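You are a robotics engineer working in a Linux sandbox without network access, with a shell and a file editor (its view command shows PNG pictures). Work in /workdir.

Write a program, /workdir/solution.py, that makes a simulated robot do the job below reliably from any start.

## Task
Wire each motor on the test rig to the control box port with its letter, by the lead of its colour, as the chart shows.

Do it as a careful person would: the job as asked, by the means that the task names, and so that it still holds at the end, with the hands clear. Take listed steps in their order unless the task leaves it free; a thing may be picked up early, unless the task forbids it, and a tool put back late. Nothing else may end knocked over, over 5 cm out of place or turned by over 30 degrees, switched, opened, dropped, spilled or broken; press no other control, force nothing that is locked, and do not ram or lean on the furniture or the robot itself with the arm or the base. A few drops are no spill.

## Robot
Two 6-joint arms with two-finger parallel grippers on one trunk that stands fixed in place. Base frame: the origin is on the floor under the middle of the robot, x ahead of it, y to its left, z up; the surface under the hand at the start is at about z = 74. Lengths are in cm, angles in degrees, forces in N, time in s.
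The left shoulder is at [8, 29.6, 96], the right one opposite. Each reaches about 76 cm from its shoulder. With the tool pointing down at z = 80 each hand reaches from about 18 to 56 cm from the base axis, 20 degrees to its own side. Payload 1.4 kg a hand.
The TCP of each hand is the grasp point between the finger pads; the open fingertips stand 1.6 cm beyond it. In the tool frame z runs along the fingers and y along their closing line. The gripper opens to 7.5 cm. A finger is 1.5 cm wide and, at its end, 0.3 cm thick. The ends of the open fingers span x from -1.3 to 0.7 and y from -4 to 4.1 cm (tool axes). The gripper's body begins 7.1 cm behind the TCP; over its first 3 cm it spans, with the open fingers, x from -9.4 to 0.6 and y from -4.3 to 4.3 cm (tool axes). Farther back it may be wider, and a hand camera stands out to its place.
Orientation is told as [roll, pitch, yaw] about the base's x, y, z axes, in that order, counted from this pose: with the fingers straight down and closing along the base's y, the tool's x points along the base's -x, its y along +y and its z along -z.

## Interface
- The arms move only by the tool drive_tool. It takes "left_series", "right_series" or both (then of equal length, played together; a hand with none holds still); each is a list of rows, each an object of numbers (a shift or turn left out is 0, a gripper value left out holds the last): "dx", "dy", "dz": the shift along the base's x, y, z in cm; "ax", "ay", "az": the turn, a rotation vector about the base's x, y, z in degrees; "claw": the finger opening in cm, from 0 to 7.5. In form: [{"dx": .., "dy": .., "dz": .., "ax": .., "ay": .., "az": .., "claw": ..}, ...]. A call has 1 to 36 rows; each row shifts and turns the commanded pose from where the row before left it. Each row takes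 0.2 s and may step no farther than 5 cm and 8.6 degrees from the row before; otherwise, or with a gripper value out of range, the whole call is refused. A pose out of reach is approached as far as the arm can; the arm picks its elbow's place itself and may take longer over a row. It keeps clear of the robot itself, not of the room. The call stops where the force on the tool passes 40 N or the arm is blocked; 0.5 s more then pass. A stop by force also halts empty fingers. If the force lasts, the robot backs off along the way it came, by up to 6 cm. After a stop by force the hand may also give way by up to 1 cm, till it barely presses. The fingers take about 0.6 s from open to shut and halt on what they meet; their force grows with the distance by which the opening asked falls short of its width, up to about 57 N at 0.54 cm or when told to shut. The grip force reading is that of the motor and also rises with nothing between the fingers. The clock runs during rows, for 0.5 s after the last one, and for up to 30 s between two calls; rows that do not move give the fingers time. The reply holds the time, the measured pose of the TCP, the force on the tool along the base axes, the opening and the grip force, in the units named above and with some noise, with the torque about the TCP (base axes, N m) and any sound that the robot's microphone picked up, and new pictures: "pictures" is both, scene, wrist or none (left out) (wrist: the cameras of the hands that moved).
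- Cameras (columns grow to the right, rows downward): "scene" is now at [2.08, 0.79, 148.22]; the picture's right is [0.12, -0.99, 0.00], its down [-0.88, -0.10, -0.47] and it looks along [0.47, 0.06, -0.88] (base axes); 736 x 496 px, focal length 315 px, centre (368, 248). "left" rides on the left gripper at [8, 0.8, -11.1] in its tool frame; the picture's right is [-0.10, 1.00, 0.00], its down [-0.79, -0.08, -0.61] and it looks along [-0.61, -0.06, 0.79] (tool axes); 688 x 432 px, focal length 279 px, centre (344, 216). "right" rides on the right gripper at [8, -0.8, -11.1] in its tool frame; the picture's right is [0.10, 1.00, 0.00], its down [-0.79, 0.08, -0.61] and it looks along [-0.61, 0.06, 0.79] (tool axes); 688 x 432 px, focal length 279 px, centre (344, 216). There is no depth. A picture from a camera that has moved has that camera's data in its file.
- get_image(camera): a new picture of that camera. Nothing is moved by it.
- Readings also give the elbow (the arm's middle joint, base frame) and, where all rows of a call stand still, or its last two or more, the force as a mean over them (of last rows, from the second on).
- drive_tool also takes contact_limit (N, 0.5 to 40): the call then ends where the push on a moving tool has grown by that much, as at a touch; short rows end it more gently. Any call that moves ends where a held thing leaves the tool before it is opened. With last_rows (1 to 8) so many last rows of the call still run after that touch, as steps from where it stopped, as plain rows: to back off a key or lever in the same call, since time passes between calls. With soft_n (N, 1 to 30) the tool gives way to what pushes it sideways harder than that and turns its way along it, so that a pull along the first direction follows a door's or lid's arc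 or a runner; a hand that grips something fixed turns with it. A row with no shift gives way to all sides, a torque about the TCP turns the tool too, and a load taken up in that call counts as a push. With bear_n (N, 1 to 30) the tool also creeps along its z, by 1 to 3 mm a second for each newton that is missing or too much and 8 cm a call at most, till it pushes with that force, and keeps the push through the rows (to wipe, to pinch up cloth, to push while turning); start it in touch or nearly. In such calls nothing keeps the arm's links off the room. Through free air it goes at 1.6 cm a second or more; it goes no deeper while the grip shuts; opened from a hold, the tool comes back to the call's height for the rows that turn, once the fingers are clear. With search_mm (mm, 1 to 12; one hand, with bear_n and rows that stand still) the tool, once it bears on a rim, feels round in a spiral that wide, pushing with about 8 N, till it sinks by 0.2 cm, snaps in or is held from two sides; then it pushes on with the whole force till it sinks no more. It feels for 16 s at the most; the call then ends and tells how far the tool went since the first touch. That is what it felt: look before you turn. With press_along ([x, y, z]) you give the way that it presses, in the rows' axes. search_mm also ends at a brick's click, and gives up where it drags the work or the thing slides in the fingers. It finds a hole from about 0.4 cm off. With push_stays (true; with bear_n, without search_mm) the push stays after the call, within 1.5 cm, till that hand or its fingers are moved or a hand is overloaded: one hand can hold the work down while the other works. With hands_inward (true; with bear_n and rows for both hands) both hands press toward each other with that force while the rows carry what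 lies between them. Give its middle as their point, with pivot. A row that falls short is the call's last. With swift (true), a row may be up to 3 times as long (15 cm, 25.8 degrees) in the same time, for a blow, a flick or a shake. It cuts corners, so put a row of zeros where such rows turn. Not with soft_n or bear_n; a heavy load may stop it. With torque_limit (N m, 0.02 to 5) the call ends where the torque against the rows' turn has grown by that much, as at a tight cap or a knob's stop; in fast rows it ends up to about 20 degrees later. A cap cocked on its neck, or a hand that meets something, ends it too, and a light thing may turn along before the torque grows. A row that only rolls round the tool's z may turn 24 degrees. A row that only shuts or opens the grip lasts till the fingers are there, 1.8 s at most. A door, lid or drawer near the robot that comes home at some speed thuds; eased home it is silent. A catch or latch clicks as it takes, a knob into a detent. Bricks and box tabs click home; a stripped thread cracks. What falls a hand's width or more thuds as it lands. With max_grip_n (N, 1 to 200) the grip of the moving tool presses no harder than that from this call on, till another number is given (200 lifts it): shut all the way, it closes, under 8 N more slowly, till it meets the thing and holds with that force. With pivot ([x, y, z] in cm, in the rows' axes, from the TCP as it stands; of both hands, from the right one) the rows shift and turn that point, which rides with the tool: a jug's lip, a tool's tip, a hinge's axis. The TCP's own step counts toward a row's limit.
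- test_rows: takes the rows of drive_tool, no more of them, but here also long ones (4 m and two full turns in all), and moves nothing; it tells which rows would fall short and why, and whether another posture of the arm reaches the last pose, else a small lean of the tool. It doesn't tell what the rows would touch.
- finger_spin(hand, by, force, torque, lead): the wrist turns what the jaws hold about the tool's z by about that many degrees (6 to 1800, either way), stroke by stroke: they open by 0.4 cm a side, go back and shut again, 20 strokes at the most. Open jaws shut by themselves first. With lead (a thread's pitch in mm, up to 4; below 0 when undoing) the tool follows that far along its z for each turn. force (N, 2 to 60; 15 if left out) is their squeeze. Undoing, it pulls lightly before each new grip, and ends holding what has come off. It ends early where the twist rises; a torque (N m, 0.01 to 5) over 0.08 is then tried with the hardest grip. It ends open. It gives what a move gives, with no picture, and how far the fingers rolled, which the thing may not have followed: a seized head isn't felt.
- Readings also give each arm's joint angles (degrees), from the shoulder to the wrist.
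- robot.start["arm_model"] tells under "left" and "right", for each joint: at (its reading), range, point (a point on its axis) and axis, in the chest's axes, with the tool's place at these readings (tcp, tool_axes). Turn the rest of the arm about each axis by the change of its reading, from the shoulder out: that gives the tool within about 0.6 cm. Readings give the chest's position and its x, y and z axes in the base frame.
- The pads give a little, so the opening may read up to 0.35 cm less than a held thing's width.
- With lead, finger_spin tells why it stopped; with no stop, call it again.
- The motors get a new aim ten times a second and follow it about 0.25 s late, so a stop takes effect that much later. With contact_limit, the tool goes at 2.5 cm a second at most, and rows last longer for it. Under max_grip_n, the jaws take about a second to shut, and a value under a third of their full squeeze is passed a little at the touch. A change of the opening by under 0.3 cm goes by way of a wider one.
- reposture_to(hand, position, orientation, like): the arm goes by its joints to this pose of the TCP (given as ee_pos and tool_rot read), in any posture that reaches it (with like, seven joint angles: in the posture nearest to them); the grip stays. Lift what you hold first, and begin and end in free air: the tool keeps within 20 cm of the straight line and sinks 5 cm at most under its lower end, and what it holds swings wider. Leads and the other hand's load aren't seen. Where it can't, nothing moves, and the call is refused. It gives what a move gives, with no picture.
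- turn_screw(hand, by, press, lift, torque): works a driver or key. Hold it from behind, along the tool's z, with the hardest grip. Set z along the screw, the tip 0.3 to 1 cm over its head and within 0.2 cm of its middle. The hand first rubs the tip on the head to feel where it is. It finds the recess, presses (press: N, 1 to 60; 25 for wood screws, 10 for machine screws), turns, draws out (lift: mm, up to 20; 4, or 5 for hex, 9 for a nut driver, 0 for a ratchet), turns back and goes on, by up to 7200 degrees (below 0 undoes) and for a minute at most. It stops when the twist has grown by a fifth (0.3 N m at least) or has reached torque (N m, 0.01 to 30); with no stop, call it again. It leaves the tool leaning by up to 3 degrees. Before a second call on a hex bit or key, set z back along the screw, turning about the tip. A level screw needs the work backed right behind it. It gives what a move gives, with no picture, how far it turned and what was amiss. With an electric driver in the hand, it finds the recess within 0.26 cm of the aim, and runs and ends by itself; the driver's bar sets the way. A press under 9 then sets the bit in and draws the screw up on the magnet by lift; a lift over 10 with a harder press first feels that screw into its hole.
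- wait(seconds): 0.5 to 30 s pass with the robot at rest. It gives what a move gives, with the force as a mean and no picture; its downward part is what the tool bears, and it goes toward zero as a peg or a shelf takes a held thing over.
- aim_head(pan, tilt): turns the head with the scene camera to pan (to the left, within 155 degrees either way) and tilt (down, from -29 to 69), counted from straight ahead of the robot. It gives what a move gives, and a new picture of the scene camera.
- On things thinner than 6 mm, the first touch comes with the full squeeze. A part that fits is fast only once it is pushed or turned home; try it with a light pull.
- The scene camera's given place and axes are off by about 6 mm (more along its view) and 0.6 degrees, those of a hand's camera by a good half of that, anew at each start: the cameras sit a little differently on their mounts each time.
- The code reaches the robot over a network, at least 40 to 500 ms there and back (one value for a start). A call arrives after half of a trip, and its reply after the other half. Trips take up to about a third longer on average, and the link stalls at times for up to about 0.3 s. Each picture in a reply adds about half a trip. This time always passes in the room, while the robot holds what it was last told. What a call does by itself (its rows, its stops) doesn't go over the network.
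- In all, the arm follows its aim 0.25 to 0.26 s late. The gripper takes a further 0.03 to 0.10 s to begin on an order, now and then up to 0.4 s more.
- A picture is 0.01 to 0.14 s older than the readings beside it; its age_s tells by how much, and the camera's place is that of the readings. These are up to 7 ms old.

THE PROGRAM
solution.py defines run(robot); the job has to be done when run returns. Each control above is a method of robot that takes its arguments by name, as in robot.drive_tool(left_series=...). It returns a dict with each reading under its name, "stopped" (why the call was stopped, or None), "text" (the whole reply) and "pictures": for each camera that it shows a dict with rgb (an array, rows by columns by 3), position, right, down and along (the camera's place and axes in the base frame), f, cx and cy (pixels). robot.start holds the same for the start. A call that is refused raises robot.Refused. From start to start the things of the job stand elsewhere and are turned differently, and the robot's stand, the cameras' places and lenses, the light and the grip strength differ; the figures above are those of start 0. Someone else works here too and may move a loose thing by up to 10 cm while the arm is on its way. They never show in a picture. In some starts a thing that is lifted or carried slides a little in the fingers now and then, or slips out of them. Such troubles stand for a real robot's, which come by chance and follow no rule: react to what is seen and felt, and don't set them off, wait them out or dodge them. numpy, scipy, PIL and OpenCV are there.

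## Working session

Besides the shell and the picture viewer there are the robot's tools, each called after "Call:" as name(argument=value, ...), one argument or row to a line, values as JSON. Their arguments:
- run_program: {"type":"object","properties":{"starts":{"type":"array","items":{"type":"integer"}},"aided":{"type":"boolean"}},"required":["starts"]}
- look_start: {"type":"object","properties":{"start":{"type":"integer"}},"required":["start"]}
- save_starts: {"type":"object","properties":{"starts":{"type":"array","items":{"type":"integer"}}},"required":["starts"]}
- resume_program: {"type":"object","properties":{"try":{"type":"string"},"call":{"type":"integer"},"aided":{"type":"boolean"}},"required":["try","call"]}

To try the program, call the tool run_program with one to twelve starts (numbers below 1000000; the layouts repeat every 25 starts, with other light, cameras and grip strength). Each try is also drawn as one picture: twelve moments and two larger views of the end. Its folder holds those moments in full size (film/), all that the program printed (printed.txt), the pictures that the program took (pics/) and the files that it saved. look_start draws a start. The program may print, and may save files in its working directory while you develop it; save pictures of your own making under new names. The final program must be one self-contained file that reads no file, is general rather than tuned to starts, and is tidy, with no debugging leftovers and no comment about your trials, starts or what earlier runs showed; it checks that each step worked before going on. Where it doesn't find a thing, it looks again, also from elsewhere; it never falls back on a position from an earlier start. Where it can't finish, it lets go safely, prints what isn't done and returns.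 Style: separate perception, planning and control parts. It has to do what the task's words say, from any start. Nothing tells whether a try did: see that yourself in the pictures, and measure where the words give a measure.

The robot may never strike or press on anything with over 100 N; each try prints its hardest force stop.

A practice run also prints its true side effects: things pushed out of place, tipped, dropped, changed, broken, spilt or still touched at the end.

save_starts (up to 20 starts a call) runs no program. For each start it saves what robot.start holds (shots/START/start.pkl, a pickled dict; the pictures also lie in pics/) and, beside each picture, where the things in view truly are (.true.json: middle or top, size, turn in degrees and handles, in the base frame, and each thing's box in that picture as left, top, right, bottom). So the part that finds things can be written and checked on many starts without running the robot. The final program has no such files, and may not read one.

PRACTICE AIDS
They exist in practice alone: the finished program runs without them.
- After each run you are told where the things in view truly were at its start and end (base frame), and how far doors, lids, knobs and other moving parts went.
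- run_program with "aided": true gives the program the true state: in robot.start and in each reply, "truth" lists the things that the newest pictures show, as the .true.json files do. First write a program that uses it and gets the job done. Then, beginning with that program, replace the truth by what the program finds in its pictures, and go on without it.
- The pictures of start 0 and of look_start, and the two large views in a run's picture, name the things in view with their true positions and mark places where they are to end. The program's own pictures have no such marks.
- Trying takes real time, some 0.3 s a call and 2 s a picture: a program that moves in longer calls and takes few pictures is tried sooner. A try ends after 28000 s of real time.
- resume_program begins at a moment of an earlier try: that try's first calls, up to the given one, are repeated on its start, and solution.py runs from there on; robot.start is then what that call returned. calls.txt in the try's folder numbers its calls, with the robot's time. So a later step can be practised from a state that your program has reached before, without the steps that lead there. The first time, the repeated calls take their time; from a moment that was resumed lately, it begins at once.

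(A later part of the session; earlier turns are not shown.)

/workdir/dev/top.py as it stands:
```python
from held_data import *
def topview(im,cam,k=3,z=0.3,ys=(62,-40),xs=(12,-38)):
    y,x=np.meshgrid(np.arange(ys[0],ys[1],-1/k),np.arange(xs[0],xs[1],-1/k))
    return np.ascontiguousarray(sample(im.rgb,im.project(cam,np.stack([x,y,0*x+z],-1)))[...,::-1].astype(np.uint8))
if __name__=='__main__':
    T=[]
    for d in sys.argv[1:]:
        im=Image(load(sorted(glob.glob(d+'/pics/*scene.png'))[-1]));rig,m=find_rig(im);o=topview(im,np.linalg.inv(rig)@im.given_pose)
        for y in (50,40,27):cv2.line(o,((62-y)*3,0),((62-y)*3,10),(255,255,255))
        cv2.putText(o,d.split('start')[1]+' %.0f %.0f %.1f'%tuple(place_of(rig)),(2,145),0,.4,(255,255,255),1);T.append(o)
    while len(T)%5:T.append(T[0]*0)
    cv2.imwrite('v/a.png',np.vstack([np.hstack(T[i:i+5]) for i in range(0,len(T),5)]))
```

Call:
run_program(
  starts=[500,501,503,505,508,512,515,516,517,519,523,524],
)

```text
start 500: the program ran to its end; ended at 703 s after 261 calls; force stops 0; side effects: none; picture: runs/025_start500/film.png
truly, at the start (base frame, cm): blue motor lead middle [35.8, 33.2, 74.3]; blue plug middle [46.5, 37.9, 74.6], turned -81.0 degrees; blue plug middle [47.4, 31.9, 74.6], turned -81.0 degrees; yellow motor lead middle [28.6, 19.8, 74.3]; yellow plug middle [40.3, 20.7, 74.6], turned -101.0 degrees; yellow plug middle [39.1, 14.8, 74.6], turned -101.0 degrees; green motor lead middle [33.8, 6.0, 74.3]; green plug middle [45.5, 6.6, 74.6], turned -102.0 degrees; green plug middle [44.2, 0.8, 74.6], turned -102.0 degrees; red motor lead middle [31.0, -7.4, 74.3]; red plug middle [42.6, -6.3, 74.6], turned -100.0 degrees; red plug middle [41.6, -12.2, 74.6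], turned -100.0 degrees
truly, at the end (base frame, cm): blue motor lead middle [41.2, -5.0, 76.1]; blue plug middle [51.2, 5.8, 77.4], turned -90.0 degrees; blue plug middle [51.2, -16.0, 77.4], turned -90.0 degrees; yellow motor lead middle [40.1, -3.2, 75.7]; yellow plug middle [51.2, 1.4, 77.4], turned -90.0 degrees; yellow plug middle [51.2, -7.5, 77.4], turned -90.0 degrees; green motor lead middle [41.3, 21.0, 75.7]; green plug middle [51.2, 32.0, 77.4], turned -90.0 degrees; green plug middle [51.2, 10.2, 77.4], turned -90.0 degrees; red motor lead middle [40.1, 18.9, 75.8]; red plug middle [51.2, 23.5, 77.4], turned -90.0 degrees; red plug middle [51.2, 14.6, 77.4], turned -90.0 degrees
All four motors are wired.

start 501: the program ran to its end; ended at 598 s after 265 calls; force stops 0; side effects: none; picture: runs/025_start501/film.png
truly, at the start (base frame, cm): blue motor lead middle [31.1, 21.7, 74.3]; blue plug middle [40.5, 28.6, 74.6], turned -69.0 degrees; blue plug middle [42.7, 23.0, 74.6], turned -69.0 degrees; yellow motor lead middle [25.2, 4.6, 74.3]; yellow plug middle [36.0, 9.0, 74.6], turned -83.0 degrees; yellow plug middle [36.7, 3.0, 74.6], turned -83.0 degrees; green motor lead middle [28.4, -5.3, 74.3]; green plug middle [39.5, -1.7, 74.6], turned -87.0 degrees; green plug middle [39.8, -7.7, 74.6], turned -87.0 degrees; red motor lead middle [31.5, -17.6, 74.3]; red plug middle [42.5, -13.7, 74.6], turned -85.0 degrees; red plug middle [43.0, -19.7, 74.6], turned -85.0 degrees
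truly, at the end (base frame, cm): blue motor lead middle [36.2, -10.0, 76.2]; blue plug middle [46.2, 0.8, 77.4], turned -90.0 degrees; blue plug middle [46.2, -21.0, 77.4], turned -90.0 degrees; yellow motor lead middle [35.1, -8.1, 75.7]; yellow plug middle [46.2, -3.6, 77.4], turned -90.0 degrees; yellow plug middle [46.2, -12.5, 77.4], turned -90.0 degrees; green motor lead middle [36.3, 16.0, 75.7]; green plug middle [46.2, 27.0, 77.4], turned -90.0 degrees; green plug middle [46.2, 5.2, 77.4], turned -90.0 degrees; red motor lead middle [35.1, 13.9, 75.8]; red plug middle [46.2, 18.5, 77.4], turned -90.0 degrees; red plug middle [46.2, 9.6, 77.4], turned -90.0 degrees
All four motors are wired.

start 503: the program ran to its end; ended at 590 s after 265 calls; force stops 0; side effects: none; picture: runs/025_start503/film.png
truly, at the start (base frame, cm): blue motor lead middle [35.8, 33.2, 74.3]; blue plug middle [46.7, 37.4, 74.6], turned -84.0 degrees; blue plug middle [47.4, 31.5, 74.6], turned -84.0 degrees; yellow motor lead middle [32.0, 15.1, 74.3]; yellow plug middle [43.6, 13.7, 74.6], turned -112.0 degrees; yellow plug middle [41.3, 8.1, 74.6], turned -112.0 degrees; green motor lead middle [36.0, -3.8, 74.4]; green plug middle [46.8, 0.9, 74.6], turned -82.0 degrees; green plug middle [47.6, -5.1, 74.6], turned -82.0 degrees; red motor lead middle [26.0, -7.3, 74.3]; red plug middle [37.4, -4.8, 74.6], turned -93.0 degrees; red plug middle [37.1, -10.8, 74.6], turned -93.0 degrees
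truly, at the end (base frame, cm): blue motor lead middle [41.2, -5.0, 76.1]; blue plug middle [51.2, 5.8, 77.4], turned -90.0 degrees; blue plug middle [51.2, -16.0, 77.4], turned -90.0 degrees; yellow motor lead middle [40.1, -3.1, 75.7]; yellow plug middle [51.2, 1.4, 77.4], turned -90.0 degrees; yellow plug middle [51.2, -7.5, 77.4], turned -90.0 degrees; green motor lead middle [41.3, 21.1, 75.7]; green plug middle [51.2, 32.0, 77.4], turned -90.0 degrees; green plug middle [51.2, 10.2, 77.4], turned -90.0 degrees; red motor lead middle [40.1, 18.8, 75.7]; red plug middle [51.2, 23.5, 77.4], turned -90.0 degrees; red plug middle [51.2, 14.6, 77.4], turned -90.0 degrees
All four motors are wired.

start 505: the program ran to its end; ended at 676 s after 246 calls; force stops 0; side effects: none; picture: runs/025_start505/film.png
truly, at the start (base frame, cm): blue motor lead middle [34.4, 15.7, 74.3]; blue plug middle [41.9, 24.6, 74.6], turned -54.0 degrees; blue plug middle [45.4, 19.7, 74.6], turned -55.0 degrees; yellow motor lead middle [29.0, 7.0, 74.5]; yellow plug middle [39.6, 11.9, 74.6], turned -78.0 degrees; yellow plug middle [40.4, 7.2, 74.7], turned -76.0 degrees; green motor lead middle [31.6, 3.4, 74.4]; green plug middle [43.1, 1.1, 74.6], turned -115.0 degrees; green plug middle [40.5, -4.2, 74.6], turned -116.0 degrees; red motor lead middle [28.8, -17.5, 74.3]; red plug middle [38.2, -10.4, 74.6], turned -68.0 degrees; red plug middle [40.4, -16.0, 74.6], turned -68.0 degrees
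truly, at the end (base frame, cm): blue motor lead middle [41.2, -10.0, 76.1]; blue plug middle [51.2, 0.8, 77.4], turned -90.0 degrees; blue plug middle [51.2, -21.0, 77.4], turned -90.0 degrees; yellow motor lead middle [40.2, -8.5, 75.7]; yellow plug middle [51.2, -3.6, 77.4], turned -90.0 degrees; yellow plug middle [51.2, -12.5, 77.4], turned -90.0 degrees; green motor lead middle [41.3, 16.1, 75.7]; green plug middle [51.2, 27.0, 77.4], turned -90.0 degrees; green plug middle [51.2, 5.2, 77.4], turned -90.0 degrees; red motor lead middle [40.1, 13.8, 75.8]; red plug middle [51.2, 18.5, 77.4], turned -89.0 degrees; red plug middle [51.2, 9.6, 77.4], turned -90.0 degrees
Trying anew: the left arm fell short.
All four motors are wired.

start 508: the program ran to its end; ended at 712 s after 291 calls; force stops 0; side effects: none; picture: runs/025_start508/film.png
truly, at the start (base frame, cm): blue motor lead middle [36.6, 17.6, 74.4]; blue plug middle [43.9, 26.9, 74.6], turned -53.0 degrees; blue plug middle [47.2, 21.9, 74.6], turned -52.0 degrees; yellow motor lead middle [30.0, 17.3, 74.4]; yellow plug middle [41.2, 13.8, 74.6], turned -121.0 degrees; yellow plug middle [37.9, 8.9, 74.7], turned -123.0 degrees; green motor lead middle [35.5, 8.3, 74.4]; green plug middle [47.1, 6.7, 74.6], turned -111.0 degrees; green plug middle [44.8, 1.1, 74.6], turned -114.0 degrees; red motor lead middle [31.0, -14.4, 74.3]; red plug middle [42.1, -10.9, 74.6], turned -88.0 degrees; red plug middle [42.4, -16.9, 74.6], turned -88.0 degrees; wiring chart middle [69.9, 3.7, 83.8], turned -90.0 degrees
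truly, at the end (base frame, cm): blue motor lead middle [41.2, -10.0, 76.1]; blue plug middle [51.2, 0.8, 77.4], turned -89.0 degrees; blue plug middle [51.2, -21.0, 77.4], turned -90.0 degrees; yellow motor lead middle [40.2, -8.8, 75.9]; yellow plug middle [51.2, -12.5, 77.4], turned 90.0 degrees; yellow plug middle [51.2, -3.6, 77.4], turned 90.0 degrees; green motor lead middle [41.3, 16.3, 75.6]; green plug middle [51.2, 27.0, 77.4], turned -89.0 degrees; green plug middle [51.2, 5.2, 77.4], turned -90.0 degrees; red motor lead middle [40.1, 13.9, 75.8]; red plug middle [51.2, 18.5, 77.4], turned -90.0 degrees; red plug middle [51.2, 9.6, 77.4], turned -90.0 degrees
Trying anew: the fingers rest on something.
Trying anew: another lead lies across the yellow plug.
All four motors are wired.

start 512: the program ran to its end; ended at 665 s after 274 calls; force stops 0; side effects: none; picture: runs/025_start512/film.png
truly, at the start (base frame, cm): blue motor lead middle [35.4, 13.0, 74.4]; blue plug middle [43.5, 21.3, 74.6], turned -60.0 degrees; blue plug middle [46.7, 16.1, 74.6], turned -60.0 degrees; yellow motor lead middle [30.7, 6.7, 74.4]; yellow plug middle [42.4, 5.4, 74.6], turned -111.0 degrees; yellow plug middle [40.2, -0.1, 74.6], turned -112.0 degrees; green motor lead middle [32.6, -6.8, 74.3]; green plug middle [44.2, -7.6, 74.6], turned -109.0 degrees; green plug middle [42.3, -13.2, 74.6], turned -109.0 degrees; red motor lead middle [31.8, -30.0, 74.3]; red plug middle [41.4, -23.2, 74.6], turned -70.0 degrees; red plug middle [43.5, -28.8, 74.6], turned -70.0 degrees
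truly, at the end (base frame, cm): blue motor lead middle [41.2, -20.0, 76.1]; blue plug middle [51.2, -9.2, 77.4], turned -90.0 degrees; blue plug middle [51.2, -31.0, 77.4], turned -90.0 degrees; yellow motor lead middle [40.1, -18.0, 75.7]; yellow plug middle [51.2, -13.6, 77.4], turned -90.0 degrees; yellow plug middle [51.2, -22.5, 77.4], turned -90.0 degrees; green motor lead middle [41.3, 6.0, 75.7]; green plug middle [51.2, 17.0, 77.4], turned -90.0 degrees; green plug middle [51.2, -4.8, 77.4], turned -90.0 degrees; red motor lead middle [40.1, 3.9, 75.8]; red plug middle [51.2, 8.5, 77.4], turned -90.0 degrees; red plug middle [51.2, -0.4, 77.4], turned -90.0 degrees
All four motors are wired.

start 515: the program ran to its end; ended at 749 s after 320 calls; force stops 1, the hardest at 40 N; side effects: none; picture: runs/025_start515/film.png
truly, at the start (base frame, cm): blue motor lead middle [31.6, 21.7, 74.3]; blue plug middle [43.3, 25.5, 74.6], turned -83.0 degrees; blue plug middle [42.2, 20.8, 74.6], turned -77.0 degrees; yellow motor lead middle [31.4, 14.9, 74.4]; yellow plug middle [43.1, 14.5, 74.6], turned -104.0 degrees; yellow plug middle [41.4, 8.8, 74.6], turned -109.0 degrees; green motor lead middle [27.9, -2.7, 74.5]; green plug middle [38.8, 1.6, 74.6], turned -82.0 degrees; green plug middle [39.5, -4.3, 74.6], turned -83.0 degrees; red motor lead middle [26.4, -8.4, 74.3]; red plug middle [37.6, -11.9, 74.6], turned -120.0 degrees; red plug middle [34.2, -16.8, 74.6], turned -123.0 degrees
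truly, at the end (base frame, cm): blue motor lead middle [41.2, -10.0, 76.0]; blue plug middle [51.2, 0.8, 77.4], turned -90.0 degrees; blue plug middle [51.2, -21.0, 77.4], turned -91.0 degrees; yellow motor lead middle [40.1, -8.1, 75.6]; yellow plug middle [51.2, -3.6, 77.4], turned -90.0 degrees; yellow plug middle [51.2, -12.5, 77.4], turned -90.0 degrees; green motor lead middle [41.3, 16.1, 75.7]; green plug middle [51.2, 27.0, 77.4], turned -90.0 degrees; green plug middle [51.2, 5.2, 77.4], turned -90.0 degrees; red motor lead middle [40.1, 14.0, 75.8]; red plug middle [51.2, 18.5, 77.4], turned -90.0 degrees; red plug middle [51.2, 9.6, 77.4], turned -90.0 degrees
Trying anew: the left arm fell short.
All four motors are wired.

start 516: the program ran to its end; ended at 740 s after 272 calls; force stops 0; side effects: none; picture: runs/025_start516/film.png
truly, at the start (base frame, cm): blue motor lead middle [34.0, 16.3, 74.4]; blue plug middle [45.8, 18.0, 74.6], turned -89.0 degrees; blue plug middle [44.7, 15.1, 74.6], turned -80.0 degrees; yellow motor lead middle [38.1, 15.1, 74.6]; yellow plug middle [45.9, 7.6, 74.7], turned 58.0 degrees; yellow plug middle [39.1, 4.5, 74.6], turned -6.0 degrees; green motor lead middle [35.1, -7.3, 74.3]; green plug middle [46.4, -4.3, 74.6], turned -90.0 degrees; green plug middle [46.4, -10.3, 74.6], turned -90.0 degrees; red motor lead middle [35.1, -17.1, 74.3]; red plug middle [46.1, -21.0, 74.6], turned -125.0 degrees; red plug middle [42.7, -26.0, 74.6], turned -125.0 degrees
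truly, at the end (base frame, cm): blue motor lead middle [41.2, -20.0, 76.3]; blue plug middle [51.2, -9.2, 77.4], turned -90.0 degrees; blue plug middle [51.2, -31.0, 77.4], turned -90.0 degrees; yellow motor lead middle [40.2, -18.6, 76.0]; yellow plug middle [51.2, -22.5, 77.4], turned 90.0 degrees; yellow plug middle [51.2, -13.6, 77.4], turned 90.0 degrees; green motor lead middle [41.3, 6.0, 75.6]; green plug middle [51.2, 17.0, 77.4], turned -89.0 degrees; green plug middle [51.2, -4.8, 77.4], turned -90.0 degrees; red motor lead middle [40.1, 3.8, 75.8]; red plug middle [51.2, 8.5, 77.4], turned -90.0 degrees; red plug middle [51.2, -0.4, 77.4], turned -90.0 degrees
All four motors are wired.

start 517: the program ran to its end; ended at 632 s after 276 calls; force stops 0; side effects: none; picture: runs/025_start517/film.png
truly, at the start (base frame, cm): blue motor lead middle [33.7, 29.0, 74.3]; blue plug middle [44.9, 25.8, 74.6], turned -121.0 degrees; blue plug middle [41.8, 20.6, 74.6], turned -121.0 degrees; yellow motor lead middle [35.7, 7.6, 74.3]; yellow plug middle [45.7, 10.7, 74.6], turned -73.0 degrees; yellow plug middle [47.4, 5.0, 74.6], turned -73.0 degrees; green motor lead middle [33.6, -5.3, 74.3]; green plug middle [41.4, 3.5, 74.6], turned -56.0 degrees; green plug middle [44.7, -1.5, 74.6], turned -56.0 degrees; red motor lead middle [30.4, -18.9, 74.3]; red plug middle [42.0, -18.4, 74.6], turned -102.0 degrees; red plug middle [40.8, -24.2, 74.6], turned -102.0 degrees
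truly, at the end (base frame, cm): blue motor lead middle [41.3, -10.1, 75.7]; blue plug middle [51.2, 0.8, 77.4], turned -90.0 degrees; blue plug middle [51.2, -21.0, 77.4], turned -90.0 degrees; yellow motor lead middle [44.5, -13.8, 76.5]; yellow plug middle [51.2, -3.6, 77.4], turned -90.0 degrees; yellow plug middle [51.2, -12.5, 77.4], turned -91.0 degrees; green motor lead middle [41.3, 16.1, 75.7]; green plug middle [51.2, 27.0, 77.4], turned -90.0 degrees; green plug middle [51.2, 5.2, 77.4], turned -91.0 degrees; red motor lead middle [40.1, 13.9, 75.8]; red plug middle [51.2, 18.5, 77.4], turned -90.0 degrees; red plug middle [51.2, 9.6, 77.4], turned -90.0 degrees
All four motors are wired.

start 519: the program ran to its end; ended at 812 s after 338 calls; force stops 0; side effects: none; picture: runs/025_start519/film.png
truly, at the start (base frame, cm): blue motor lead middle [31.5, 26.3, 74.3]; blue plug middle [43.0, 28.5, 74.6], turned -94.0 degrees; blue plug middle [42.6, 22.5, 74.6], turned -94.0 degrees; yellow motor lead middle [27.1, 9.9, 74.3]; yellow plug middle [38.8, 10.0, 74.6], turned -105.0 degrees; yellow plug middle [37.3, 4.2, 74.6], turned -105.0 degrees; green motor lead middle [33.8, 8.2, 75.2]; green plug middle [44.9, 7.7, 74.6], turned -106.0 degrees; green plug middle [43.3, 1.9, 74.6], turned -106.0 degrees; red motor lead middle [33.3, -6.4, 74.3]; red plug middle [44.8, -7.8, 74.6], turned -112.0 degrees; red plug middle [42.6, -13.4, 74.6], turned -112.0 degrees
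truly, at the end (base frame, cm): blue motor lead middle [41.2, -10.0, 76.1]; blue plug middle [51.2, 0.8, 77.4], turned -90.0 degrees; blue plug middle [51.2, -21.0, 77.4], turned -91.0 degrees; yellow motor lead middle [40.1, -8.1, 75.6]; yellow plug middle [51.2, -3.6, 77.4], turned -90.0 degrees; yellow plug middle [51.2, -12.5, 77.4], turned -90.0 degrees; green motor lead middle [41.4, 16.4, 76.3]; green plug middle [51.2, 27.0, 77.4], turned -90.0 degrees; green plug middle [51.2, 5.2, 77.4], turned -90.0 degrees; red motor lead middle [40.1, 13.9, 75.9]; red plug middle [51.2, 18.5, 77.4], turned -90.0 degrees; red plug middle [51.2, 9.6, 77.4], turned -90.0 degrees
Trying anew: another lead lies across the green plug.
Trying anew: another lead lies across the yellow plug.
All four motors are wired.

start 523: the program ran to its end; ended at 620 s after 267 calls; force stops 0; side effects: none; picture: runs/025_start523/film.png
truly, at the start (base frame, cm): blue motor lead middle [25.9, 13.0, 74.3]; blue plug middle [37.3, 10.7, 74.6], turned -116.0 degrees; blue plug middle [34.7, 5.3, 74.6], turned -116.0 degrees; yellow motor lead middle [33.5, -11.0, 74.3]; yellow plug middle [42.2, -3.3, 74.6], turned -67.0 degrees; yellow plug middle [45.1, -8.7, 74.6], turned -62.0 degrees; green motor lead middle [32.8, -13.6, 74.6]; green plug middle [45.0, -13.3, 74.6], turned -103.0 degrees; green plug middle [42.3, -19.4, 74.6], turned -100.0 degrees; red motor lead middle [30.5, -25.4, 74.3]; red plug middle [42.2, -24.8, 74.6], turned -102.0 degrees; red plug middle [40.9, -30.7, 74.6], turned -102.0 degrees
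truly, at the end (base frame, cm): blue motor lead middle [41.2, -25.0, 76.1]; blue plug middle [51.2, -14.2, 77.4], turned -89.0 degrees; blue plug middle [51.2, -36.0, 77.4], turned -90.0 degrees; yellow motor lead middle [40.2, -23.5, 75.7]; yellow plug middle [51.2, -18.6, 77.4], turned -90.0 degrees; yellow plug middle [51.2, -27.5, 77.4], turned -90.0 degrees; green motor lead middle [41.3, 1.0, 75.7]; green plug middle [51.2, 12.0, 77.4], turned -89.0 degrees; green plug middle [51.2, -9.8, 77.4], turned -90.0 degrees; red motor lead middle [40.1, -1.1, 75.8]; red plug middle [51.2, 3.5, 77.4], turned -90.0 degrees; red plug middle [51.2, -5.4, 77.4], turned -90.0 degrees
All four motors are wired.

start 524: the program ran to its end; ended at 736 s after 311 calls; force stops 0; side effects: none; picture: runs/025_start524/film.png
truly, at the start (base frame, cm): blue motor lead middle [28.1, 20.0, 74.3]; blue plug middle [39.5, 17.5, 74.6], turned -117.0 degrees; blue plug middle [36.7, 12.2, 74.6], turned -117.0 degrees; yellow motor lead middle [30.5, 9.0, 74.3]; yellow plug middle [41.8, 6.0, 74.6], turned -120.0 degrees; yellow plug middle [38.7, 0.8, 74.6], turned -120.0 degrees; green motor lead middle [31.1, -12.8, 74.3]; green plug middle [39.2, -4.5, 74.6], turned -59.0 degrees; green plug middle [42.3, -9.6, 74.6], turned -59.0 degrees; red motor lead middle [31.7, -28.3, 74.3]; red plug middle [43.0, -25.4, 74.6], turned -91.0 degrees; red plug middle [42.9, -31.4, 74.6], turned -91.0 degrees; wiring chart middle [68.2, -3.4, 83.8], turned -95.0 degrees
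truly, at the end (base frame, cm): blue motor lead middle [36.2, -15.0, 76.1]; blue plug middle [46.2, -4.2, 77.4], turned -90.0 degrees; blue plug middle [46.2, -26.0, 77.4], turned -90.0 degrees; yellow motor lead middle [35.1, -13.1, 75.7]; yellow plug middle [46.2, -8.6, 77.4], turned -90.0 degrees; yellow plug middle [46.2, -17.5, 77.4], turned -90.0 degrees; green motor lead middle [36.3, 11.0, 75.7]; green plug middle [46.2, 22.0, 77.4], turned -90.0 degrees; green plug middle [46.2, 0.2, 77.4], turned -90.0 degrees; red motor lead middle [35.1, 8.9, 75.8]; red plug middle [46.2, 13.5, 77.4], turned -90.0 degrees; red plug middle [46.2, 4.6, 77.4], turned -90.0 degrees
All four motors are wired.
```

View /workdir/runs/025_start515/film.png

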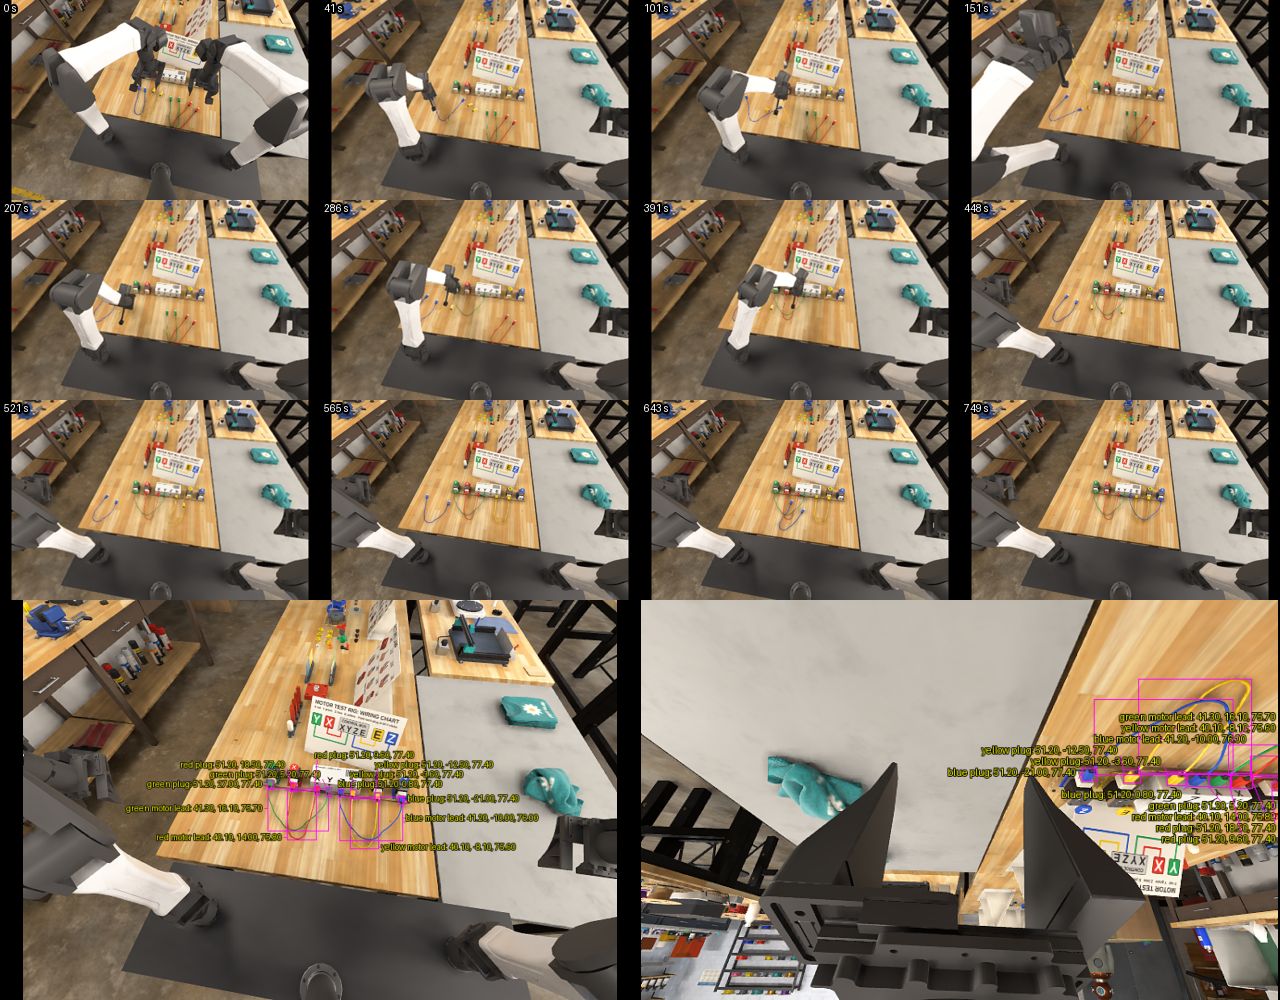

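View /workdir/runs/025_start517/film.png

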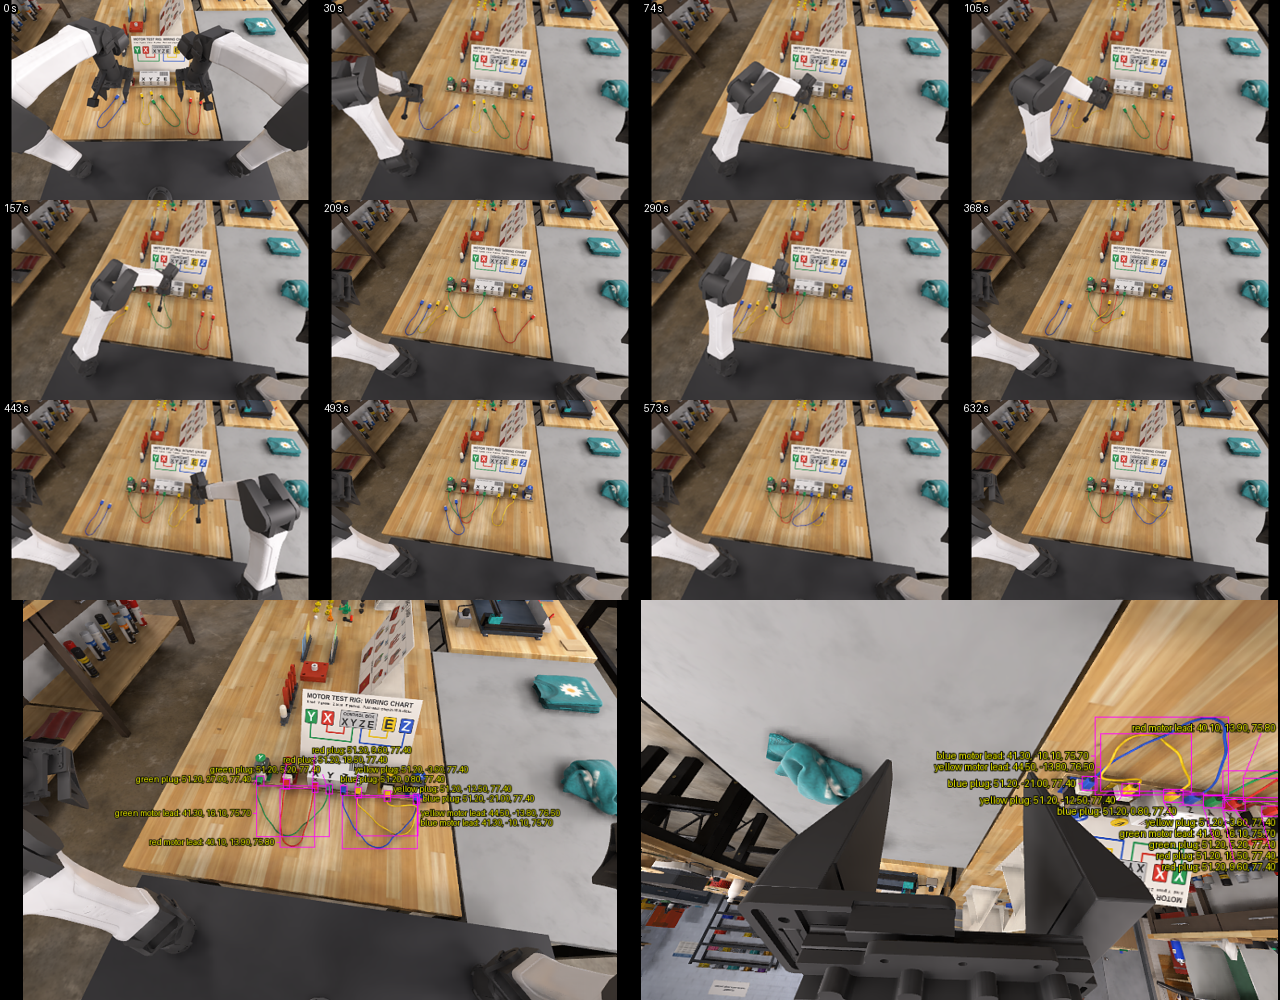

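```bash
cd /workdir && head -5 runs/025_start515/calls.txt | cut -c1-250; for s in 500 501 503 505 508 512 515 516 517 519 523 524; do echo "== $s"; grep -n -i "stop\|thud\|pop\|block\|left the\|refus" runs/025_start$s/calls.txt | cut -c1-260; done; ls runs/025_start515 runs/025_start515/film
```

```text
1 2.6 s drive_tool
2 5.0 s drive_tool
3 6.2 s aim_head
4 9.6 s drive_tool
5 12.8 s drive_tool
== 500
== 501
== 503
== 505
== 508
== 512
== 515
== 516
== 517
== 519
== 523
== 524
runs/025_start515:
calls.txt
film
film.png
pics
printed.txt
solution.py

runs/025_start515/film:
00_0s.png
01_41s.png
02_101s.png
03_151s.png
04_207s.png
05_286s.png
06_391s.png
07_448s.png
08_521s.png
09_565s.png
10_643s.png
11_749s.png
```

```bash
cd /workdir && for s in 505 515; do echo "== $s"; cat runs/025_start$s/printed.txt | cut -c1-200; ls runs/025_start$s/pics | grep png | tr '\n' ' ' | sed 's/.png//g; s/_scene/S/g; s/_left/L/g; s/_right/R/g'; echo; done; awk '{printf "%s:%s ", $1, $2}' runs/025_start515/calls.txt; echo; cat dev/seq.py | head -40
```

```text
== 505
Trying anew: the left arm fell short.
All four motors are wired.
000L 000R 000S 003S 004L 007R 010S 011L 019S 020L 028S 029L 037S 038L 051S 052L 061S 062L 072S 073L 085S 086L 091L 092L 101S 102L 106L 108L 118S 119L 126S 127L 136S 137L 140L 141L 150S 151L 154L 155L 163S 164L 174S 175R 178R 179R 188S 189L 193L 194L 207S 208L 214S 215L 221S 222L 228S 229L 237S 238L 244S 245L 248L 249L 258S 259R 262R 263R 272S 273L 275L 277R 279R 
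== 515
Trying anew: the left arm fell short.
All four motors are wired.
000L 000R 000S 003S 004L 007R 010S 011L 019S 020L 034S 035L 045S 046L 059S 060L 072S 073L 085S 086L 096S 097L 104S 105L 112S 113L 124S 125L 128L 129L 139S 140L 143L 144L 153S 154L 163S 164L 174S 175L 178L 179L 187S 188L 191L 192L 201S 202L 208S 209L 215S 216L 222S 223L 227S 228L 234S 235R 241S 242R 245R 246R 255S 256R 259R 260R 270S 271L 278S 279L 285S 286L 292S 293L 299S 300L 306S 307L 313S 314L 320S 321R 324R 325R 334S 335R 338R 339R 347S 348L 350L 352R 354R 
1:2.6 2:5.0 3:6.2 4:9.6 5:12.8 6:15.8 7:19.0 8:19.1 9:23.3 10:25.5 11:26.5 12:30.9 13:31.9 14:34.9 15:35.0 16:39.0 17:41.2 18:42.2 19:43.2 20:49.2 21:52.0 22:56.2 23:58.9 24:59.9 25:63.0 26:63.1 27:67.1 28:69.2 29:70.2 30:71.2 31:72.3 32:76.1 33:77.1 34:80.2 35:80.3 36:84.8 37:86.7 38:87.7 39:93.8 40:96.6 41:100.8 42:103.4 43:104.4 44:108.3 45:108.4 46:112.1 47:114.1 48:115.1 49:121.1 50:123.9 51:128.1 52:130.7 53:131.7 54:134.7 55:134.8 56:139.2 57:141.2 58:142.2 59:148.0 60:150.8 61:155.0 62:157.6 63:158.8 64:162.6 65:162.7 66:167.1 67:169.3 68:170.3 69:171.3 70:172.3 71:176.5 72:177.5 73:180.5 74:180.6 75:184.5 76:186.5 77:187.5 78:191.5 79:192.5 80:195.7 81:195.8 82:200.0 83:201.9 84:202.9 85:206.9 86:208.0 87:211.4 88:211.5 89:216.9 90:218.8 91:219.8 92:225.4 93:229.4 94:233.7 95:236.3 96:237.3 97:241.5 98:241.6 99:246.2 100:248.2 101:249.4 102:252.0 103:253.3 104:254.4 105:255.5 106:256.9 107:259.9 108:265.1 109:266.1 110:270.3 111:270.4 112:274.4 113:276.3 114:277.3 115:280.9 116:282.2 117:283.4 118:284.4 119:286.0 120:289.4 121:295.2 122:296.2 123:300.0 124:300.1 125:305.4 126:307.4 127:308.4 128:309.4 129:310.4 130:314.4 131:315.4 132:319.9 133:319.9 134:325.3 135:327.3 136:328.3 137:329.3 138:330.3 139:334.7 140:335.7 141:336.7 142:341.3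 143:341.4 144:346.2 145:348.1 146:349.1 147:353.2 148:354.5 149:355.6 150:357.2 151:360.6 152:366.0 153:367.0 154:370.8 155:370.9 156:375.9 157:377.8 158:378.8 159:382.4 160:383.8 161:384.9 162:385.9 163:387.3 164:390.7 165:395.9 166:396.9 167:401.1 168:401.2 169:405.1 170:407.0 171:408.0 172:412.2 173:413.2 174:417.3 175:417.4 176:421.1 177:423.0 178:424.0 179:427.4 180:428.4 181:431.9 182:432.0 183:436.2 184:438.2 185:439.2 186:443.0 187:444.0 188:448.2 189:448.3 190:452.1 191:454.0 192:455.1 193:458.5 194:458.6 195:462.4 196:464.3 197:465.3 198:469.5 199:470.5 200:474.5 201:474.6 202:479.2 203:481.2 204:482.3 205:486.5 206:487.5 207:491.3 208:491.4 209:496.3 210:498.2 211:499.2 212:503.2 213:504.6 214:505.7 215:506.7 216:508.1 217:511.1 218:515.9 219:516.9 220:520.9 221:521.0 222:525.1 223:527.0 224:528.0 225:530.6 226:531.9 227:533.0 228:534.1 229:535.1 230:536.5 231:539.9 232:545.1 233:546.1 234:549.7 235:549.8 236:553.1 237:555.1 238:556.1 239:557.1 240:560.7 241:561.7 242:565.1 243:565.2 244:568.6 245:570.5 246:571.5 247:575.3 248:576.3 249:579.5 250:579.6 251:583.1 252:585.1 253:586.1 254:590.5 255:591.5 256:595.5 257:595.6 258:599.2 259:601.2 260:602.2 261:606.0 262:607.0 263:610.4 264:610.5 265:614.6 266:616.6 267:617.6 268:621.4 269:622.4 270:626.6 271:626.7 272:630.5 273:632.4 274:633.4 275:637.5 276:638.5 277:642.5 278:642.6 279:647.2 280:649.2 281:650.2 282:654.2 283:655.2 284:659.9 285:660.0 286:664.8 287:666.8 288:667.8 289:671.4 290:672.7 291:673.9 292:674.9 293:675.9 294:677.3 295:680.3 296:685.1 297:686.1 298:690.3 299:690.4 300:694.4 301:696.4 302:697.4 303:701.2 304:702.5 305:703.6 306:704.6 307:706.0 308:709.5 309:714.9 310:715.9 311:719.3 312:719.4 313:723.0 314:726.8 315:730.6 316:735.0 317:738.6 318:742.7 319:745.8 320:749.3 
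from recs import *
from top import topview
import re
d=sys.argv[1];lo,hi=(int(a) for a in sys.argv[2:4]) if len(sys.argv)>3 else (0,9999)
k=float(sys.argv[4]) if len(sys.argv)>4 else 3.4;T=[]
for r in recs(d):
    if r[1]=='scene' and lo<=r[0]<=hi:
        p=load(r[2]);im=Image(p);im.rgb=np.clip(im.rgb,0,255)
        o=topview(im,r[3],k=k,ys=(58,-36),xs=(6,-32));cv2.putText(o,str(r[0]),(2,o.shape[0]-4),0,.45,(255,255,255),1);T.append(o)
n=int(1400//T[0].shape[1])
while len(T)%n:T.append(T[0]*0)
cv2.imwrite('/workdir/v/a.png',np.vstack([np.hstack(T[i:i+n]) for i in range(0,len(T),n)]))
```

```bash
cd /workdir && python - <<'E'
import cv2,numpy as np
d='runs/025_start515/pics/'
T=[]
for n in ('222_scene','223_left','227_scene','228_left'):
    im=cv2.imread(d+n+'.png')
    if 'scene' in n:
        im=im[150:400,170:570]
    im=cv2.resize(im,(688,432));cv2.putText(im,n,(5,20),0,.6,(255,255,255),2);T.append(im)
cv2.imwrite('v/a.png',np.vstack([np.hstack(T[:2]),np.hstack(T[2:])]))
E
awk '{d=$2-p; p=$2; printf "%s:%.1f%s ", $1, d, ($4=="get_image"?"G":"")}' runs/025_start505/calls.txt
```

```text
1:2.8 2:1.5 3:1.6 4:3.9 5:3.6 6:3.4 7:3.5 8:0.5G 9:4.5 10:2.5 11:1.4 12:5.0 13:1.3 14:3.5 15:0.4G 16:4.6 17:2.5 18:1.4 19:5.0 20:1.3 21:3.4 22:0.4G 23:5.7 24:2.5 25:1.4 26:3.0 27:1.4 28:3.3 29:0.5G 30:5.2 31:2.4 32:1.4 33:6.0 34:3.6 35:4.8 36:2.9 37:1.4 38:3.8 39:0.4G 40:4.4 41:2.5 42:1.3 43:1.4 44:3.4 45:1.3 46:3.6 47:0.4G 48:4.8 49:2.5 50:1.4 51:1.4 52:1.3 53:4.6 54:1.4 55:3.8 56:0.4G 57:5.4 58:2.4 59:1.4 60:6.3 61:3.4 62:4.8 63:3.0 64:1.4 65:4.5 66:0.5G 67:5.1 68:2.5 69:1.4 70:1.3 71:3.2 72:1.9 73:1.6 74:2.0 75:3.4 76:5.5 77:1.4 78:4.8 79:0.4G 80:4.7 81:2.4 82:1.4 83:1.4 84:3.9 85:1.9 86:1.7 87:1.3 88:1.8 89:1.3 90:3.8 91:5.8 92:1.7 93:4.0 94:0.5G 95:5.9 96:2.5 97:1.3 98:4.4 99:1.4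 100:4.7 101:0.5G 102:5.9 103:2.5 104:1.4 105:1.4 106:1.3 107:4.4 108:1.4 109:5.2 110:0.4G 111:5.3 112:2.5 113:1.3 114:4.4 115:1.9 116:1.6 117:2.0 118:3.8 119:5.8 120:1.3 121:4.3 122:0.5G 123:5.4 124:2.5 125:1.5 126:4.0 127:1.9 128:1.6 129:2.0 130:3.4 131:5.5 132:1.4 133:4.5 134:0.5G 135:4.2 136:2.4 137:1.4 138:6.2 139:5.2 140:4.6 141:2.7 142:1.4 143:4.7 144:0.6G 145:4.6 146:2.7 147:1.4 148:3.6 149:1.8 150:1.7 151:1.3 152:1.8 153:3.8 154:5.7 155:1.4 156:4.0 157:0.4G 158:5.2 159:2.5 160:1.3 161:1.4 162:3.2 163:1.9 164:1.6 165:1.4 166:1.4 167:1.3 168:1.8 169:1.4 170:1.3 171:3.4 172:5.2 173:1.3 174:5.0 175:0.4G 176:3.9 177:2.4 178:1.4 179:4.8 180:1.4 181:4.0 182:0.4G 183:3.9 184:2.4 185:1.4 186:4.6 187:1.4 188:3.7 189:0.5G 190:4.4 191:2.5 192:1.3 193:5.0 194:1.4 195:4.6 196:0.4G 197:4.4 198:2.4 199:1.4 200:1.3 201:1.4 202:4.6 203:1.4 204:4.3 205:0.5G 206:5.1 207:2.4 208:1.4 209:4.4 210:1.4 211:5.2 212:0.4G 213:4.8 214:2.5 215:1.4 216:4.0 217:1.8 218:1.7 219:1.8 220:1.3 221:3.4 222:5.2 223:1.4 224:4.9 225:0.5G 226:4.5 227:2.7 228:1.8 229:4.0 230:1.8 231:1.7 232:1.4 233:1.7 234:3.8 235:5.7 236:1.4 237:3.8 238:0.5G 239:4.0 240:4.3 241:4.2 242:4.9 243:4.0 244:4.7 245:3.3 246:4.1 
```

View /workdir/v/a.png

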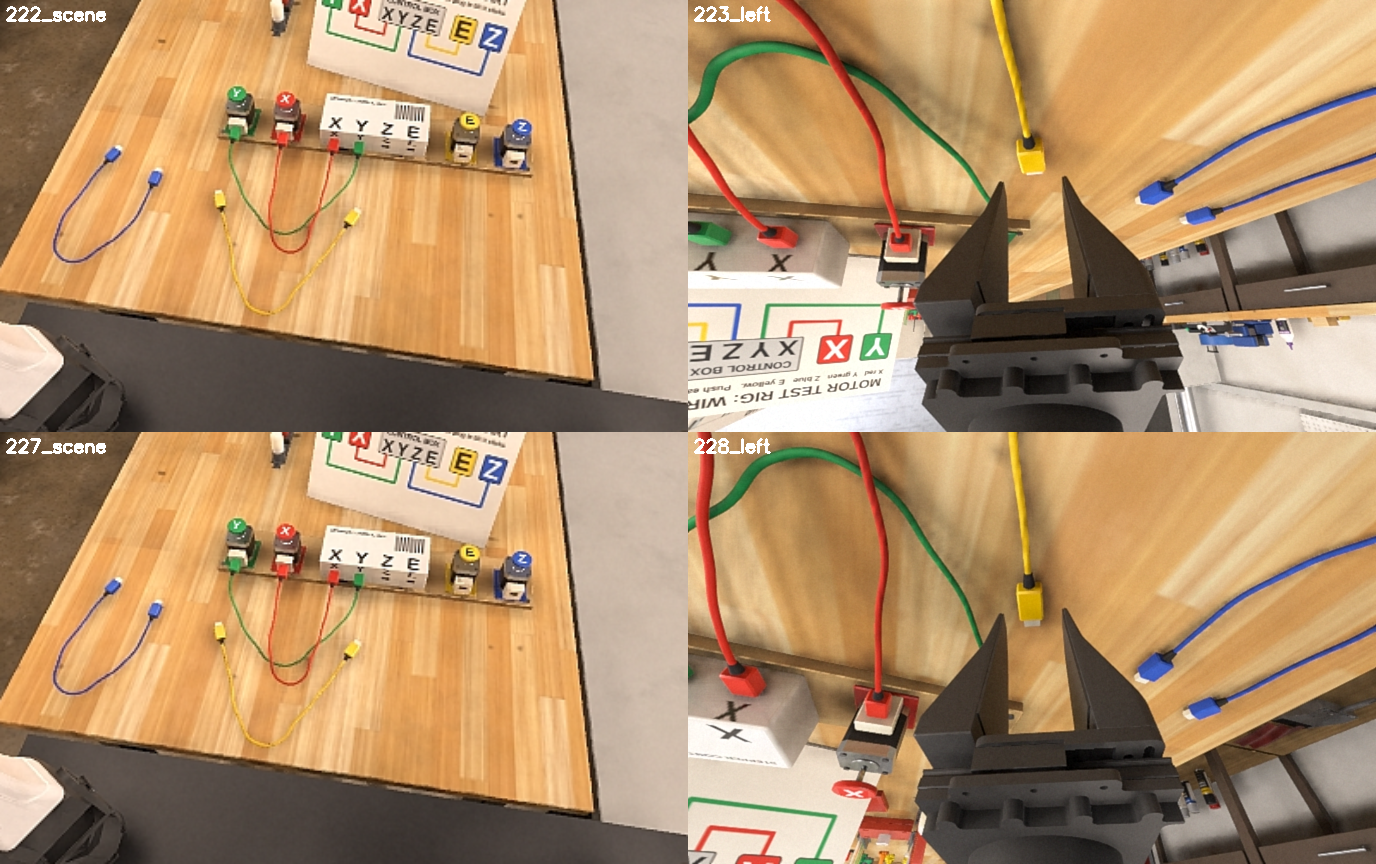

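```bash
cd /workdir && cmp solution.py runs/025_start524/solution.py && echo "solution.py is the version that was tried"; grep -n "open(\|pickle\|imwrite\|truth" solution.py
```

```text
solution.py is the version that was tried
```

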